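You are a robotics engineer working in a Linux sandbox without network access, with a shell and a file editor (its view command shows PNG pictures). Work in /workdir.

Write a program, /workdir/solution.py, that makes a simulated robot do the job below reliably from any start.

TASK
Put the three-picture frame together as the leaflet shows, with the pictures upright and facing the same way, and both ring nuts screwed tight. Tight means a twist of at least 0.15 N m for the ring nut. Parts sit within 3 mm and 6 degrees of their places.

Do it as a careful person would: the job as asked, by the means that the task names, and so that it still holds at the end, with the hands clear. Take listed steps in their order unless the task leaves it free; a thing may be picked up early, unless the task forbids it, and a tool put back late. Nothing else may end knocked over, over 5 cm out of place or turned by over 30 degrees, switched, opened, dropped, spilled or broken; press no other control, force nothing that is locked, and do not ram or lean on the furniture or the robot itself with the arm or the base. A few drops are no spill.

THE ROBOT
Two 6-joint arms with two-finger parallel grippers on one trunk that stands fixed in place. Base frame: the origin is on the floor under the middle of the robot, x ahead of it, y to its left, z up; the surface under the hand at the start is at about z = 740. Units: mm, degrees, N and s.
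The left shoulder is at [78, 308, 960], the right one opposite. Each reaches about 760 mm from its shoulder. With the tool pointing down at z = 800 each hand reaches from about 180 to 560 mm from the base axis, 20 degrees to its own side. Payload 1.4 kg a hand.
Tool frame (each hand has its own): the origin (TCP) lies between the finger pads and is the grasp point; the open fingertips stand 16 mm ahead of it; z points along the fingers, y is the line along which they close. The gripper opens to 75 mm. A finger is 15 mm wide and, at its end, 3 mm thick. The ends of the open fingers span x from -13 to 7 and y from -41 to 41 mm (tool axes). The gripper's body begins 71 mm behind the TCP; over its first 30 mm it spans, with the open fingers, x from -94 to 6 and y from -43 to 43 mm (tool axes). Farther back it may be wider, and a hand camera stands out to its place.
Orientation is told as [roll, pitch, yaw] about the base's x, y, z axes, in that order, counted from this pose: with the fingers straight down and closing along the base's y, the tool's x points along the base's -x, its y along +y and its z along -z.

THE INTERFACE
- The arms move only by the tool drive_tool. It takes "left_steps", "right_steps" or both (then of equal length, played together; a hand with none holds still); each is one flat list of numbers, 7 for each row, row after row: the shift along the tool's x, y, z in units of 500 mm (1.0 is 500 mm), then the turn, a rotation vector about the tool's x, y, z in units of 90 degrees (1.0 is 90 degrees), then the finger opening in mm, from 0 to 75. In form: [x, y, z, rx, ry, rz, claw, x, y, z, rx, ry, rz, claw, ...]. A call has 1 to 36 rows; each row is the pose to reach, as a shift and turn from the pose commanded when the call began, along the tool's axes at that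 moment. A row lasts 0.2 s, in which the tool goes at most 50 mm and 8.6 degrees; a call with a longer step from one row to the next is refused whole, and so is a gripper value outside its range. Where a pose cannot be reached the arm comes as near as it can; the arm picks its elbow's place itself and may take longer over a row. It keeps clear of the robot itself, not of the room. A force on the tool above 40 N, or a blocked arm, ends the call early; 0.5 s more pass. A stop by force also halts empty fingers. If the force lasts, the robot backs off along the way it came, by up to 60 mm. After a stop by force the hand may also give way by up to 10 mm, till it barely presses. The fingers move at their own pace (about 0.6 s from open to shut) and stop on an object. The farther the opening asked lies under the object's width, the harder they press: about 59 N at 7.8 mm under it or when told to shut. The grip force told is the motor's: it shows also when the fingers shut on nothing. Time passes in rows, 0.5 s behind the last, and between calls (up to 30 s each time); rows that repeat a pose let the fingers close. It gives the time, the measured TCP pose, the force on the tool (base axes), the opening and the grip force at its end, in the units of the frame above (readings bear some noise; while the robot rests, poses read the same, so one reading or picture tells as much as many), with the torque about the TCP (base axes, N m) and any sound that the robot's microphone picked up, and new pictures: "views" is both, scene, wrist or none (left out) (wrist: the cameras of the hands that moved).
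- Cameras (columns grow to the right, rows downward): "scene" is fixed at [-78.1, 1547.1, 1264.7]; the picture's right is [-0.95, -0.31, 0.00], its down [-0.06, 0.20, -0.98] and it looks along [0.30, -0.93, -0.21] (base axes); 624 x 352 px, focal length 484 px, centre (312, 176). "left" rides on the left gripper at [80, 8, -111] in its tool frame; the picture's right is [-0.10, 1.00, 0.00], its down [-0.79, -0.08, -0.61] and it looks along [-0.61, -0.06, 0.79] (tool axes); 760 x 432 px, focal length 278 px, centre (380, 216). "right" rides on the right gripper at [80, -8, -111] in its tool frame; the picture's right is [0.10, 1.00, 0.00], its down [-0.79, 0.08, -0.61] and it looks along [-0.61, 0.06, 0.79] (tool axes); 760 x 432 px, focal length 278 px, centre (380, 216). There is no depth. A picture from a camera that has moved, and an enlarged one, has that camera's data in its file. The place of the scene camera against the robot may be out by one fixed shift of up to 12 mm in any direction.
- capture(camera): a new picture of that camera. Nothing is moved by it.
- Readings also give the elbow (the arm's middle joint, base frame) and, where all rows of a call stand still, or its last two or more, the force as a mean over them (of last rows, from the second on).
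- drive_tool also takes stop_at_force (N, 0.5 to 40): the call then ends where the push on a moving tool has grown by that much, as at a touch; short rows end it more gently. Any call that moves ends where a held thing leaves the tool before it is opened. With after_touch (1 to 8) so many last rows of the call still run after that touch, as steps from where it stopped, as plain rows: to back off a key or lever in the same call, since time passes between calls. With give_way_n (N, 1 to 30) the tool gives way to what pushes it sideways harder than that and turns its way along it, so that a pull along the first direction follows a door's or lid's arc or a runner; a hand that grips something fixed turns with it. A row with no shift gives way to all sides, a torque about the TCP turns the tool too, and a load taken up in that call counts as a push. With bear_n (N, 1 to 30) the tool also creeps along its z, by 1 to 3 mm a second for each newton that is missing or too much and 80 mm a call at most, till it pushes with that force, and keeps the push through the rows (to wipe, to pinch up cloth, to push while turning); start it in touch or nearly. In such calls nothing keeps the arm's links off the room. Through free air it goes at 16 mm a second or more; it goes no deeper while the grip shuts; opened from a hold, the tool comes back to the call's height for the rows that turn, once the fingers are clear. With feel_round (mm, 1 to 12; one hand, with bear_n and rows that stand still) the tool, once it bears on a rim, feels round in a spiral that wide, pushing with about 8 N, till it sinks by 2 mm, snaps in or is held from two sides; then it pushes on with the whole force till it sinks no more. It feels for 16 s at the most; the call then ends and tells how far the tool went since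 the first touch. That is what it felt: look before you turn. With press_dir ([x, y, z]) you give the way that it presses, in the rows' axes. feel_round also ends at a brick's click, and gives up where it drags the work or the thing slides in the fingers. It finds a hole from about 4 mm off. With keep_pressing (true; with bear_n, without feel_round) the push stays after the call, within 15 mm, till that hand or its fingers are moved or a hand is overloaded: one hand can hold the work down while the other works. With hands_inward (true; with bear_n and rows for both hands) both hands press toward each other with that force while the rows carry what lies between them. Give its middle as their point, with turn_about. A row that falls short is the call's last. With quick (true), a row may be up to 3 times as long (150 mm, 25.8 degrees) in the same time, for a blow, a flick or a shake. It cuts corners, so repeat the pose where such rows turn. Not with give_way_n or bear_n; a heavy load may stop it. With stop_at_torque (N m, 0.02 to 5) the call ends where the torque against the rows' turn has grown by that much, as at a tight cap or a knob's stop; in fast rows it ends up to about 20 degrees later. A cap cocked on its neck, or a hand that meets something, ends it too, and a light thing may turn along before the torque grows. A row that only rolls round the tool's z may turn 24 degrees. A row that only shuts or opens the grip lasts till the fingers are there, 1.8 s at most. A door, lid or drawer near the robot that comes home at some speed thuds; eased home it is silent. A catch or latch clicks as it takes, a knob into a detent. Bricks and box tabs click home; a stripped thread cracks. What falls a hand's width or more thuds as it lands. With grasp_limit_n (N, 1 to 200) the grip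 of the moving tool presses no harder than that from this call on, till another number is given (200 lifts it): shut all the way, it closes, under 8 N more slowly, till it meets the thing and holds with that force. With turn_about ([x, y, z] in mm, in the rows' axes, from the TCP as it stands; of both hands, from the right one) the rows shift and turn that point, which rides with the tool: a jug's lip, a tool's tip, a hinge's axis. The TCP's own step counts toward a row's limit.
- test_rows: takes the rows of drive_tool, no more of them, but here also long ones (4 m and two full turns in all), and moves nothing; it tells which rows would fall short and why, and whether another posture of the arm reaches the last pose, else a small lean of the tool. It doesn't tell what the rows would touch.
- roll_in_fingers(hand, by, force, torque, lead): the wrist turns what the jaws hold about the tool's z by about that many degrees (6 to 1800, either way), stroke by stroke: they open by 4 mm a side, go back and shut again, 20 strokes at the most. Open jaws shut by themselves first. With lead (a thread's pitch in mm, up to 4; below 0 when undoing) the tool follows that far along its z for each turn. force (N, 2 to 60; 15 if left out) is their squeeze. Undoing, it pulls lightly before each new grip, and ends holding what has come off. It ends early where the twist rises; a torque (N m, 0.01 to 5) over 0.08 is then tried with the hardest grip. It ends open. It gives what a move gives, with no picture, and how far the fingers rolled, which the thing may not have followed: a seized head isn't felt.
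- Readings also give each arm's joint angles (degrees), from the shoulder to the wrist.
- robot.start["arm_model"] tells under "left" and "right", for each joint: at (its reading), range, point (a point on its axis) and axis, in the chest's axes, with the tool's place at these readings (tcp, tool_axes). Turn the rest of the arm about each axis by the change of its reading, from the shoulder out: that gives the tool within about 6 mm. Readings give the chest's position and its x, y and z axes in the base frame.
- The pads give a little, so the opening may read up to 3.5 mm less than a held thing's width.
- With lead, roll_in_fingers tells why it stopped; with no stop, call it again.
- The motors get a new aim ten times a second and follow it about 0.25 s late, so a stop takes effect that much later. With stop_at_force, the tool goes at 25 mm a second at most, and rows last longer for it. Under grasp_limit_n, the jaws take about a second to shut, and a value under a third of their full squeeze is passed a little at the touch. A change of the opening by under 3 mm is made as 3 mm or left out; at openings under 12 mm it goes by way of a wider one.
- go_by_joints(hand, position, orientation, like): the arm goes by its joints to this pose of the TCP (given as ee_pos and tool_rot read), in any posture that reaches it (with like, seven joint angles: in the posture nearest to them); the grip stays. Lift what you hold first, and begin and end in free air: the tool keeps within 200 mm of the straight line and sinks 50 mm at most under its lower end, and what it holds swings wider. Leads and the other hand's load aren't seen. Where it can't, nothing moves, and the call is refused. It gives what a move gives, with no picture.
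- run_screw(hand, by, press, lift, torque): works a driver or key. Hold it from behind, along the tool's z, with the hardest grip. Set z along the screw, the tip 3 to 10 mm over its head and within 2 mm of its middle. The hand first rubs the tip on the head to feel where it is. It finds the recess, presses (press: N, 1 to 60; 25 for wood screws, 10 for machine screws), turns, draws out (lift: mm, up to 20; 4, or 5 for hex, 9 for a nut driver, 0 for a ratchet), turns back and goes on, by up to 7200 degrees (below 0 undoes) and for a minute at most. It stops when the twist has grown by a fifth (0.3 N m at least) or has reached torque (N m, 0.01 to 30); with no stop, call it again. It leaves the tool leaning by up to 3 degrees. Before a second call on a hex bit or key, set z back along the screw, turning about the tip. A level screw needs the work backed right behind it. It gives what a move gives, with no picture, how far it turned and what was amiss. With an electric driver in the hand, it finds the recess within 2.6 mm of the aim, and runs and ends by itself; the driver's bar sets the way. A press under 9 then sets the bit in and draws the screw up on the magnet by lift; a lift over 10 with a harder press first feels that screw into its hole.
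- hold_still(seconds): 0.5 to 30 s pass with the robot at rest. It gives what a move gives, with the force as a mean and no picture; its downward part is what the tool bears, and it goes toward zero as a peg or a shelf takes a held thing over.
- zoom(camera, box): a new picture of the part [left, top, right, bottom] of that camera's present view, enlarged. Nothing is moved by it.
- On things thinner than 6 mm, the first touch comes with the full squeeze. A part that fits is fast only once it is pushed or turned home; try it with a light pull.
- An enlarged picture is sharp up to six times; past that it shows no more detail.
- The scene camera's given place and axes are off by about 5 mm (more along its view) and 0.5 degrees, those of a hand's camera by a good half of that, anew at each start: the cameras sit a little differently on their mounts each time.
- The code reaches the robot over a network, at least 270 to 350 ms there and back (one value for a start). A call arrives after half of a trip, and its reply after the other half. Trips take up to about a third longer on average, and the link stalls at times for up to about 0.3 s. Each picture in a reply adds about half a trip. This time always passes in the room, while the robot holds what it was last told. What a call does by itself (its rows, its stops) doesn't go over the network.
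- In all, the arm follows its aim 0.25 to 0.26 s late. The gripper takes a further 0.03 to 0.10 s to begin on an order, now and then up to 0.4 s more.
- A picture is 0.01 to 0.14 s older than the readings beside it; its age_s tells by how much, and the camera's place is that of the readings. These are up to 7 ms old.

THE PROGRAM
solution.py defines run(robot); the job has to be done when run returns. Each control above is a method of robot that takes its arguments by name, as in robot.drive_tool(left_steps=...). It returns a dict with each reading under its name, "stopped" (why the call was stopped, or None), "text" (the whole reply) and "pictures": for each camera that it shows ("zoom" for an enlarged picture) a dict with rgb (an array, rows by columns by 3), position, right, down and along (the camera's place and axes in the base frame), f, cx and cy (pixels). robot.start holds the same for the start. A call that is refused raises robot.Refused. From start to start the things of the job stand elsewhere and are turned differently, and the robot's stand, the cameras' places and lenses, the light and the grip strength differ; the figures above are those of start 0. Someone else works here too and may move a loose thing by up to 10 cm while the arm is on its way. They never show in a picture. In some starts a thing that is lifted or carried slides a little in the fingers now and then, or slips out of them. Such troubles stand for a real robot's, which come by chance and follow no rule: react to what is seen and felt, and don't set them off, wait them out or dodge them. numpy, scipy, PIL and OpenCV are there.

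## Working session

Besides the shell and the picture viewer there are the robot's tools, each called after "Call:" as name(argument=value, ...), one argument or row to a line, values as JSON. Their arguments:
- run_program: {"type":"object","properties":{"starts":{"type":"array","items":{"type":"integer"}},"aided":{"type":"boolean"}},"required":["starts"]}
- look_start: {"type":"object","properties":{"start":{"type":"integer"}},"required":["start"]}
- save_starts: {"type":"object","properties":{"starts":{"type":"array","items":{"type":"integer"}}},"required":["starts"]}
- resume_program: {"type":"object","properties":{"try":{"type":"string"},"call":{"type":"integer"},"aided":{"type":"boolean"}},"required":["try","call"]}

Start 0 reads:
time: 0.0
left_ee_pos: [284.8, 428.3, 976.1]
left_tool_rot: [0.6, 0.4, 0.2]
left_force: [-0.2, 1.0, 0.5]
left_moment: [-0.01, 0.02, 0.02]
left_grip_width: 75.0
left_gripper_force: 0.1
left_joint angles: [-25.1, 5.6, 0.0, 99.6, 74.8, 90.7, -25.0]
left_elbow: [102.0, 318.9, 1222.9]
right_ee_pos: [322.3, -227.1, 1007.8]
right_tool_rot: [0.5, -0.2, 0.1]
right_force: [-0.1, 0.2, 0.9]
right_moment: [0.01, -0.03, 0.01]
right_grip_width: 75.0
right_gripper_force: 0.0
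right_joint angles: [13.2, 9.3, 0.0, 88.2, 82.2, 89.6, 13.2]
right_elbow: [121.0, -285.9, 1221.1]
chest position: [0.0, 0.2, 960.0]
chest axes: [[1.0, 0.0, 0.0], [0.0, 1.0, 0.0], [0.0, 0.0, 1.0]]
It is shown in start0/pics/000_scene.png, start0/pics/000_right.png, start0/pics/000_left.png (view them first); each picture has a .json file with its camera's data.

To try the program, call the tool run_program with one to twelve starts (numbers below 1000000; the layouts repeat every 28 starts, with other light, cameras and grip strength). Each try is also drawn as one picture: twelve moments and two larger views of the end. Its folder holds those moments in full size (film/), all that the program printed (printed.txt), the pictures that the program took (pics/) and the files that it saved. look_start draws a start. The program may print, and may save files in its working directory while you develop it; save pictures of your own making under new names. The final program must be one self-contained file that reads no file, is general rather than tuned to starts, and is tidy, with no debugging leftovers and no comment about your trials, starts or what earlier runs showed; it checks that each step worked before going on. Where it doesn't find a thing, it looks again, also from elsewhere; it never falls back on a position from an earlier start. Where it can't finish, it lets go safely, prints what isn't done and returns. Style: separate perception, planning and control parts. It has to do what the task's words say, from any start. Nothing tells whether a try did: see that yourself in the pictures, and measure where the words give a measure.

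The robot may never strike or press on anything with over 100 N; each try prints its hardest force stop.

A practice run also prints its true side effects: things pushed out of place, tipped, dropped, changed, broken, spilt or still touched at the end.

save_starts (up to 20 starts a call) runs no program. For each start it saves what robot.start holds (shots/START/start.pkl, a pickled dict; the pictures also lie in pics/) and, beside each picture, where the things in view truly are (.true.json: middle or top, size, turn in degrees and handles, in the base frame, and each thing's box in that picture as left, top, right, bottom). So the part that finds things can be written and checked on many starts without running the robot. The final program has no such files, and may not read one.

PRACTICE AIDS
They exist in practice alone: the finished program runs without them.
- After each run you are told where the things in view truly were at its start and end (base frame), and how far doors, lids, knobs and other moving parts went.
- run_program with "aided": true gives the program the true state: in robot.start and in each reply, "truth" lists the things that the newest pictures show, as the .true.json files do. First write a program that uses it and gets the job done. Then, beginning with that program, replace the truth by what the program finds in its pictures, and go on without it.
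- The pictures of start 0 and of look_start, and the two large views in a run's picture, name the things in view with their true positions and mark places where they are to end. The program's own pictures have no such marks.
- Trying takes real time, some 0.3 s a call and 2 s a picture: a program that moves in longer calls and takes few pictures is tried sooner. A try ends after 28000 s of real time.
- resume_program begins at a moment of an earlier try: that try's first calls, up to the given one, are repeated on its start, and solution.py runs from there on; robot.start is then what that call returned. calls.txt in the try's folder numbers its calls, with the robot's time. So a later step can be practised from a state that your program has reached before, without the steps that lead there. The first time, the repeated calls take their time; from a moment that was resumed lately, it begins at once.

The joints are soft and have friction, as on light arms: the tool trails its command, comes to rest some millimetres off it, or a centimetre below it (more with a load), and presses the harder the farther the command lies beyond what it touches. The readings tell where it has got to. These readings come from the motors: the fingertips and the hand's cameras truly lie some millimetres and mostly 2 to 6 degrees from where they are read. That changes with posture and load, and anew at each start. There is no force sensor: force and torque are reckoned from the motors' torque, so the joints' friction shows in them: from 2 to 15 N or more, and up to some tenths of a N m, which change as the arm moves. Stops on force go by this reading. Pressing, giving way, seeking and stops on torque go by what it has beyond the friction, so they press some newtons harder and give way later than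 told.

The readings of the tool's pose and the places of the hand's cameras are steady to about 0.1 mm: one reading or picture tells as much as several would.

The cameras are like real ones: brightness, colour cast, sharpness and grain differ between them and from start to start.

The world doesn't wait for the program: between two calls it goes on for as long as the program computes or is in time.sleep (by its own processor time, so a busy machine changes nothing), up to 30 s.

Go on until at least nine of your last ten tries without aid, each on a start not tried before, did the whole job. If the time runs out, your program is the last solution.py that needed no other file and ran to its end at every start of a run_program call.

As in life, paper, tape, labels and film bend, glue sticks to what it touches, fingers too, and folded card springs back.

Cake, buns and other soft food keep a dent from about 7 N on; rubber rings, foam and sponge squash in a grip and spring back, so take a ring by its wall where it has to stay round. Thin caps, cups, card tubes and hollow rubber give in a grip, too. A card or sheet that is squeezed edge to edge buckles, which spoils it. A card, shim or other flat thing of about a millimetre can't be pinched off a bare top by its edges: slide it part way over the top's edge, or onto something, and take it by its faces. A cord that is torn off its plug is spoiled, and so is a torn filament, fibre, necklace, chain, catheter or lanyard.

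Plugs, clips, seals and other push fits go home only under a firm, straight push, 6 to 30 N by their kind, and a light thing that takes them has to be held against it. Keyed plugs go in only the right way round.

```bash
cd /workdir; ls -laR . | head -50; cat start0/pics/*.json; nproc; free -g; python3 -V; pip list 2>/dev/null
```

```text
.:
total 16
drwxr-xr-x  4 agent agent 4096 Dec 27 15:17 .
drwxr-xr-x 22 root  root  4096 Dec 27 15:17 ..
drwxr-xr-x  2 agent agent 4096 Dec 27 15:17 pics
drwxr-xr-x  3 agent agent 4096 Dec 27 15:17 start0

./pics:
total 8
drwxr-xr-x 2 agent agent 4096 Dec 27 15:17 .
drwxr-xr-x 4 agent agent 4096 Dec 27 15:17 ..

./start0:
total 12
drwxr-xr-x 3 agent agent 4096 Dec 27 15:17 .
drwxr-xr-x 4 agent agent 4096 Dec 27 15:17 ..
drwxr-xr-x 2 agent agent 4096 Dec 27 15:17 pics

./start0/pics:
total 1344
drwxr-xr-x 2 agent agent   4096 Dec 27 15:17 .
drwxr-xr-x 3 agent agent   4096 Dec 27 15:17 ..
-rw-r--r-- 1 agent agent    197 Jan  1  1970 000_left.json
-rw-r--r-- 1 agent agent 507545 Jan  1  1970 000_left.png
-rw-r--r-- 1 agent agent    194 Jan  1  1970 000_right.json
-rw-r--r-- 1 agent agent 507862 Jan  1  1970 000_right.png
-rw-r--r-- 1 agent agent    198 Jan  1  1970 000_scene.json
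-rw-r--r-- 1 agent agent 338244 Jan  1  1970 000_scene.png
{"position": [205.2, 434.3, 1087.0], "right": [0.0942, 0.9955, 0.0097], "down": [0.7903, -0.0807, 0.6074], "along": [0.6054, -0.0495, -0.7944], "f": 277.6, "cx": 380.0, "cy": 216.0, "age_s": 0.072}{"position": [241.8, -237.0, 1119.1], "right": [-0.0991, 0.995, 0.007], "down": [0.7838, 0.0737, 0.6166], "along": [0.613, 0.0665, -0.7873], "f": 277.6, "cx": 380.0, "cy": 216.0, "age_s": 0.085}{"position": [-78.1, 1547.1, 1264.7], "right": [-0.9504, -0.3112, 0.0], "down": [-0.0644, 0.1966, -0.9784], "along": [0.3044, -0.9298, -0.2069], "f": 483.6, "cx": 312.0, "cy": 176.0, "age_s": 0.063}2
               total        used        free      shared  buff/cache   available
Mem:               3           0           3           0           0           3
Swap:              0           0           0
Python 3.13.15
```

View /workdir/start0/pics/000_scene.png

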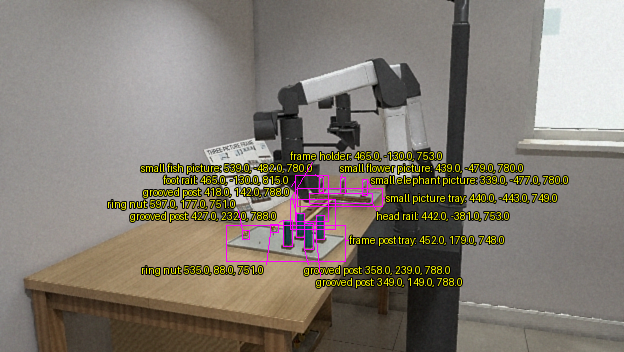

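View /workdir/start0/pics/000_right.png

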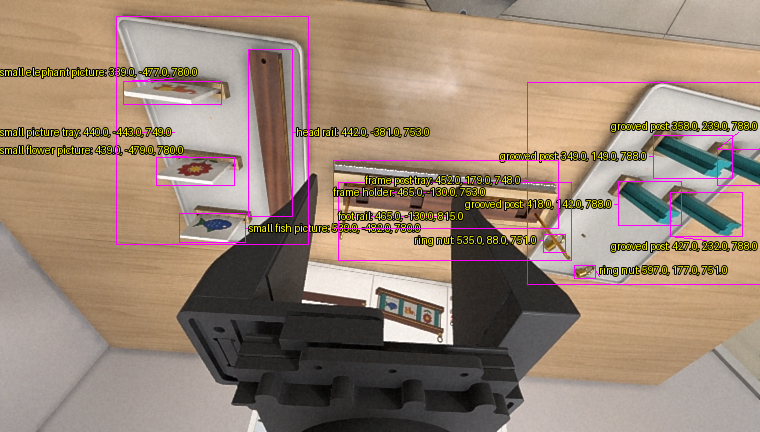

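View /workdir/start0/pics/000_left.png

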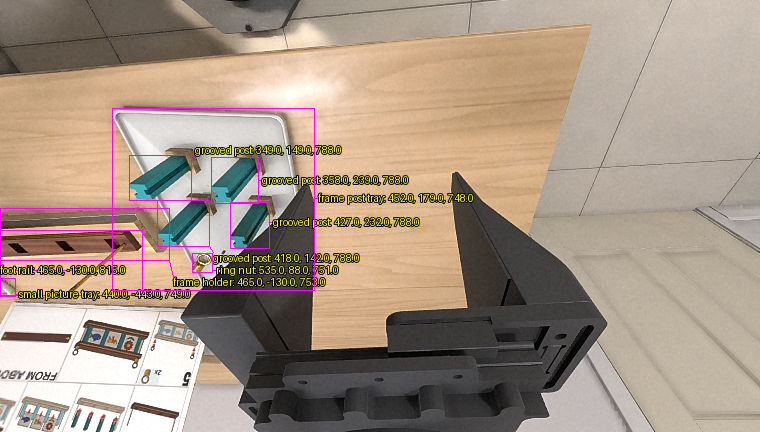

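Call:
save_starts(
  starts=[0,1,2,3,4,5,6,7,8,9,10,11,12,13,14,15,16,17,18,19],
)

```text
shots/0: start.pkl, pics/000_scene.true.json, pics/000_right.true.json, pics/000_left.true.json
shots/1: start.pkl, pics/000_scene.true.json, pics/000_right.true.json, pics/000_left.true.json
shots/2: start.pkl, pics/000_scene.true.json, pics/000_right.true.json, pics/000_left.true.json
shots/3: start.pkl, pics/000_scene.true.json, pics/000_right.true.json, pics/000_left.true.json
shots/4: start.pkl, pics/000_scene.true.json, pics/000_right.true.json, pics/000_left.true.json
shots/5: start.pkl, pics/000_scene.true.json, pics/000_right.true.json, pics/000_left.true.json
shots/6: start.pkl, pics/000_scene.true.json, pics/000_right.true.json, pics/000_left.true.json
shots/7: start.pkl, pics/000_scene.true.json, pics/000_right.true.json, pics/000_left.true.json
shots/8: start.pkl, pics/000_scene.true.json, pics/000_right.true.json, pics/000_left.true.json
shots/9: start.pkl, pics/000_scene.true.json, pics/000_right.true.json, pics/000_left.true.json
shots/10: start.pkl, pics/000_scene.true.json, pics/000_right.true.json, pics/000_left.true.json
shots/11: start.pkl, pics/000_scene.true.json, pics/000_right.true.json, pics/000_left.true.json
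shots/12: start.pkl, pics/000_scene.true.json, pics/000_right.true.json, pics/000_left.true.json
shots/13: start.pkl, pics/000_scene.true.json, pics/000_right.true.json, pics/000_left.true.json
shots/14: start.pkl, pics/000_scene.true.json, pics/000_right.true.json, pics/000_left.true.json
shots/15: start.pkl, pics/000_scene.true.json, pics/000_right.true.json, pics/000_left.true.json
shots/16: start.pkl, pics/000_scene.true.json, pics/000_right.true.json, pics/000_left.true.json
shots/17: start.pkl, pics/000_scene.true.json, pics/000_right.true.json, pics/000_left.true.json
shots/18: start.pkl, pics/000_scene.true.json, pics/000_right.true.json, pics/000_left.true.json
shots/19: start.pkl, pics/000_scene.true.json, pics/000_right.true.json, pics/000_left.true.json
```

```bash
cd /workdir; python3 -c "
import numpy, scipy, cv2, PIL; print(numpy.__version__, scipy.__version__, cv2.__version__, PIL.__version__)
import importlib
for m in ['matplotlib','torch','sklearn','skimage','mujoco','numba']:
    try: importlib.import_module(m); print(m,'ok')
    except Exception as e: print(m,'no')
"; which gcc g++ cc
```

```text
2.3.5 1.16.1 4.12.0 12.3.0
matplotlib no
torch no
sklearn no
skimage no
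mujoco ok
numba nowhich: no gcc in (/usr/local/sbin:/usr/local/bin:/usr/sbin:/usr/bin:/sbin:/bin)
which: no g++ in (/usr/local/sbin:/usr/local/bin:/usr/sbin:/usr/bin:/sbin:/bin)
which: no cc in (/usr/local/sbin:/usr/local/bin:/usr/sbin:/usr/bin:/sbin:/bin)
```

```bash
cd /workdir; ls -R shots/0; cat shots/0/pics/000_right.true.json; echo; python3 -c "
import pickle
s=pickle.load(open('shots/0/start.pkl','rb'))
for k,v in s.items():
    if k=='pictures':
        for c,p in v.items(): print(c,{a:(b if a!='rgb' else b.shape) for a,b in p.items()})
    else: print(k,':',v)
"
```

```text
shots/0:
pics
start.pkl

shots/0/pics:
000_left.json
000_left.png
000_left.true.json
000_right.json
000_right.png
000_right.true.json
000_scene.json
000_scene.png
000_scene.true.json
{"time_s": 0.0, "things": [{"name": "grooved post", "centre": [358.0, 239.0, 788.0], "size": [18.0, 20.0, 86.0], "yaw": -96.0, "tilt": 0, "foot_top_z": [745.0, 831.0], "box": [717, 149, 760, 185]}, {"name": "grooved post", "centre": [349.0, 149.0, 788.0], "size": [18.0, 20.0, 86.0], "yaw": -96.0, "tilt": 0, "foot_top_z": [745.0, 831.0], "box": [653, 135, 732, 178]}, {"name": "grooved post", "centre": [427.0, 232.0, 788.0], "size": [18.0, 20.0, 86.0], "yaw": -96.0, "tilt": 0, "foot_top_z": [745.0, 831.0], "box": [670, 192, 742, 236]}, {"name": "grooved post", "centre": [418.0, 142.0, 788.0], "size": [18.0, 20.0, 86.0], "yaw": -96.0, "tilt": 0, "foot_top_z": [745.0, 831.0], "box": [618, 181, 681, 225]}, {"name": "small flower picture", "centre": [439.0, -479.0, 780.0], "size": [70.0, 5.0, 70.0], "yaw": -92.0, "tilt": 0, "foot_top_z": [745.0, 815.0], "box": [156, 157, 234, 185]}, {"name": "small elephant picture", "centre": [339.0, -477.0, 780.0], "size": [70.0, 5.0, 70.0], "yaw": -92.0, "tilt": 0, "foot_top_z": [745.0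, 815.0], "box": [123, 81, 221, 104]}, {"name": "small fish picture", "centre": [539.0, -482.0, 780.0], "size": [70.0, 5.0, 70.0], "yaw": -92.0, "tilt": 0, "foot_top_z": [745.0, 815.0], "box": [179, 213, 245, 242]}, {"name": "head rail", "centre": [442.0, -381.0, 753.0], "size": [300.0, 34.0, 16.0], "yaw": -2.0, "tilt": 0, "foot_top_z": [745.0, 761.0], "box": [248, 49, 292, 216]}, {"name": "ring nut", "centre": [597.0, 177.0, 751.0], "size": [26.0, 17.0, 37.0], "yaw": -161.0, "tilt": 105, "foot_top_z": [738.0, 764.0], "box": [574, 265, 595, 278]}, {"name": "ring nut", "centre": [535.0, 88.0, 751.0], "size": [26.0, 17.0, 37.0], "yaw": -138.0, "tilt": 105, "foot_top_z": [738.0, 764.0], "box": [543, 234, 565, 252]}, {"name": "foot rail", "centre": [465.0, -130.0, 815.0], "size": [300.0, 34.0, 116.0], "yaw": -90.0, "tilt": 0, "foot_top_z": [757.0, 873.0], "box": [338, 182, 571, 260]}, {"name": "frame holder", "centre": [465.0, -130.0, 753.0], "size": [333.0, 80.0, 27.0], "yaw": -90.0, "tilt": 0, "foot_top_z": [740.0, 767.0], "box": [333, 160, 558, 228]}, {"name": "small picture tray", "centre": [440.0, -443.0, 749.0], "size": [210.0, 330.0, 19.0], "yaw": -92.0, "tilt": 0, "foot_top_z": [740.0, 759.0], "box": [116, 16, 308, 244]}, {"name": "frame post tray", "centre": [452.0, 179.0, 748.0], "size": [210.0, 330.0, 17.0], "yaw": -96.0, "tilt": 0, "foot_top_z": [740.0, 757.0], "box": [527, 82, 760, 284]}]}
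stopped : None
text : time: 0.0
left_ee_pos: [284.8, 428.3, 976.1]
left_tool_rot: [0.6, 0.4, 0.2]
left_force: [-0.2, 1.0, 0.5]
left_moment: [-0.01, 0.02, 0.02]
left_grip_width: 75.0
left_gripper_force: 0.1
left_joint angles: [-25.1, 5.6, 0.0, 99.6, 74.8, 90.7, -25.0]
left_elbow: [102.0, 318.9, 1222.9]
right_ee_pos: [322.3, -227.1, 1007.8]
right_tool_rot: [0.5, -0.2, 0.1]
right_force: [-0.1, 0.2, 0.9]
right_moment: [0.01, -0.03, 0.01]
right_grip_width: 75.0
right_gripper_force: 0.0
right_joint angles: [13.2, 9.3, 0.0, 88.2, 82.2, 89.6, 13.2]
right_elbow: [121.0, -285.9, 1221.1]
chest position: [0.0, 0.2, 960.0]
chest axes: [[1.0, 0.0, 0.0], [0.0, 1.0, 0.0], [0.0, 0.0, 1.0]]
time : 0.0
left_ee_pos : [284.8, 428.3, 976.1]
left_tool_rot : [0.6, 0.4, 0.2]
left_force : [-0.2, 1.0, 0.5]
left_moment : [-0.01, 0.02, 0.02]
left_grip_width : 75.0
left_gripper_force : 0.1
left_joint angles : [-25.1, 5.6, 0.0, 99.6, 74.8, 90.7, -25.0]
left_elbow : [102.0, 318.9, 1222.9]
right_ee_pos : [322.3, -227.1, 1007.8]
right_tool_rot : [0.5, -0.2, 0.1]
right_force : [-0.1, 0.2, 0.9]
right_moment : [0.01, -0.03, 0.01]
right_grip_width : 75.0
right_gripper_force : 0.0
right_joint angles : [13.2, 9.3, 0.0, 88.2, 82.2, 89.6, 13.2]
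right_elbow : [121.0, -285.9, 1221.1]
chest position : [0.0, 0.2, 960.0]
chest axes : [[1.0, 0.0, 0.0], [0.0, 1.0, 0.0], [0.0, 0.0, 1.0]]
scene {'position': array([ -78.1, 1547.1, 1264.7]), 'right': array([-0.9504, -0.3112,  0.    ]), 'down': array([-0.0644,  0.1966, -0.9784]), 'along': array([ 0.3044, -0.9298, -0.2069]), 'f': 483.6, 'cx': 312.0, 'cy': 176.0, 'age_s': 0.063, 'rgb': (352, 624, 3)}
right {'position': array([ 241.8, -237. , 1119.1]), 'right': array([-0.0991,  0.995 ,  0.007 ]), 'down': array([0.7838, 0.0737, 0.6166]), 'along': array([ 0.613 ,  0.0665, -0.7873]), 'f': 277.6, 'cx': 380.0, 'cy': 216.0, 'age_s': 0.085, 'rgb': (432, 760, 3)}
left {'position': array([ 205.2,  434.3, 1087. ]), 'right': array([0.0942, 0.9955, 0.0097]), 'down': array([ 0.7903, -0.0807,  0.6074]), 'along': array([ 0.6054, -0.0495, -0.7944]), 'f': 277.6, 'cx': 380.0, 'cy': 216.0, 'age_s': 0.072, 'rgb': (432, 760, 3)}
arm_model : {'left': {'at': [-25.13, 5.63, 0.0, 99.63, 74.79, 90.74, -24.97], 'range': [[-148.0, 173.0], [-88.0, 118.0], [0.0, 0.0], [2.0, 175.0], [-88.0, 88.0], [2.0, 178.0], [-118.0, 118.0]], 'point': [[60.0, 300.0, -40.9], [78.1, 308.5, 0.0], [78.1, 308.5, 0.0], [101.6, 319.5, 262.7], [329.9, 426.5, 256.1], [365.5, 443.3, 182.1], [329.6, 426.9, 146.8]], 'axis': [[0.0, 0.0, -1.0], [-0.4246, 0.9054, 0.0], [0.0, 0.0, 0.0], [-0.4246, 0.9054, 0.0], [-0.4246, 0.9054, 0.0], [0.9054, 0.4246, -0.0009], [0.0063, -0.0113, 0.9999]], 'slides': [False, False, False, False, False, False, False], 'tcp': [284.7, 428.3, 16.1], 'tool_axes': [[-1.0, -0.0029, 0.0062], [-0.0028, 0.9999, 0.0113], [-0.0063, 0.0113, -0.9999]]}, 'right': {'at': [13.21, 9.29, 0.0, 88.18, 82.2, 89.59, 13.16], 'range': [[-148.0, 173.0], [-88.0, 118.0], [0.0, 0.0], [2.0, 175.0], [-88.0, 88.0], [2.0, 178.0], [-118.0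, 118.0]], 'point': [[60.0, -300.0, -40.9], [79.5, -295.4, 0.0], [79.5, -295.4, 0.0], [121.0, -285.7, 260.5], [365.1, -228.4, 288.1], [403.9, -219.3, 214.4], [365.6, -228.0, 178.8]], 'axis': [[0.0, 0.0, 1.0], [-0.2285, 0.9735, 0.0], [0.0, 0.0, 0.0], [-0.2285, 0.9735, 0.0], [-0.2285, 0.9735, 0.0], [-0.9735, -0.2285, -0.0057], [0.0039, 0.0083, -1.0]], 'slides': [False, False, False, False, False, False, False], 'tcp': [322.1, -227.0, 47.7], 'tool_axes': [[-1.0, -0.0009, -0.0039], [-0.0009, 1.0, 0.0083], [0.0039, 0.0083, -1.0]]}}
```

```bash
cd /workdir; python3 -c "
import json,pickle
for s in range(20):
    th={}
    for c in ['scene','left','right']:
        d=json.load(open(f'shots/{s}/pics/000_{c}.true.json'))
        for t in d['things']:
            th[(t['name'],tuple(t['centre']))]=t
    st=pickle.load(open(f'shots/{s}/start.pkl','rb'))
    print('== start',s, st['left_ee_pos'],st['right_ee_pos'],st['chest position'],st['left']['f'],st['right']['f'])
    for k in sorted(th):
        t=th[k]
        print('  ',t['name'],t['centre'],t['size'],t['yaw'],t['tilt'],t['foot_top_z'])
" | head -330
```

```text
Traceback (most recent call last):
  File "<string>", line 10, in <module>
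    print('== start',s, st['left_ee_pos'],st['right_ee_pos'],st['chest position'],st['left']['f'],st['right']['f'])
                                                                                  ~~^^^^^^^^
KeyError: 'left'
```

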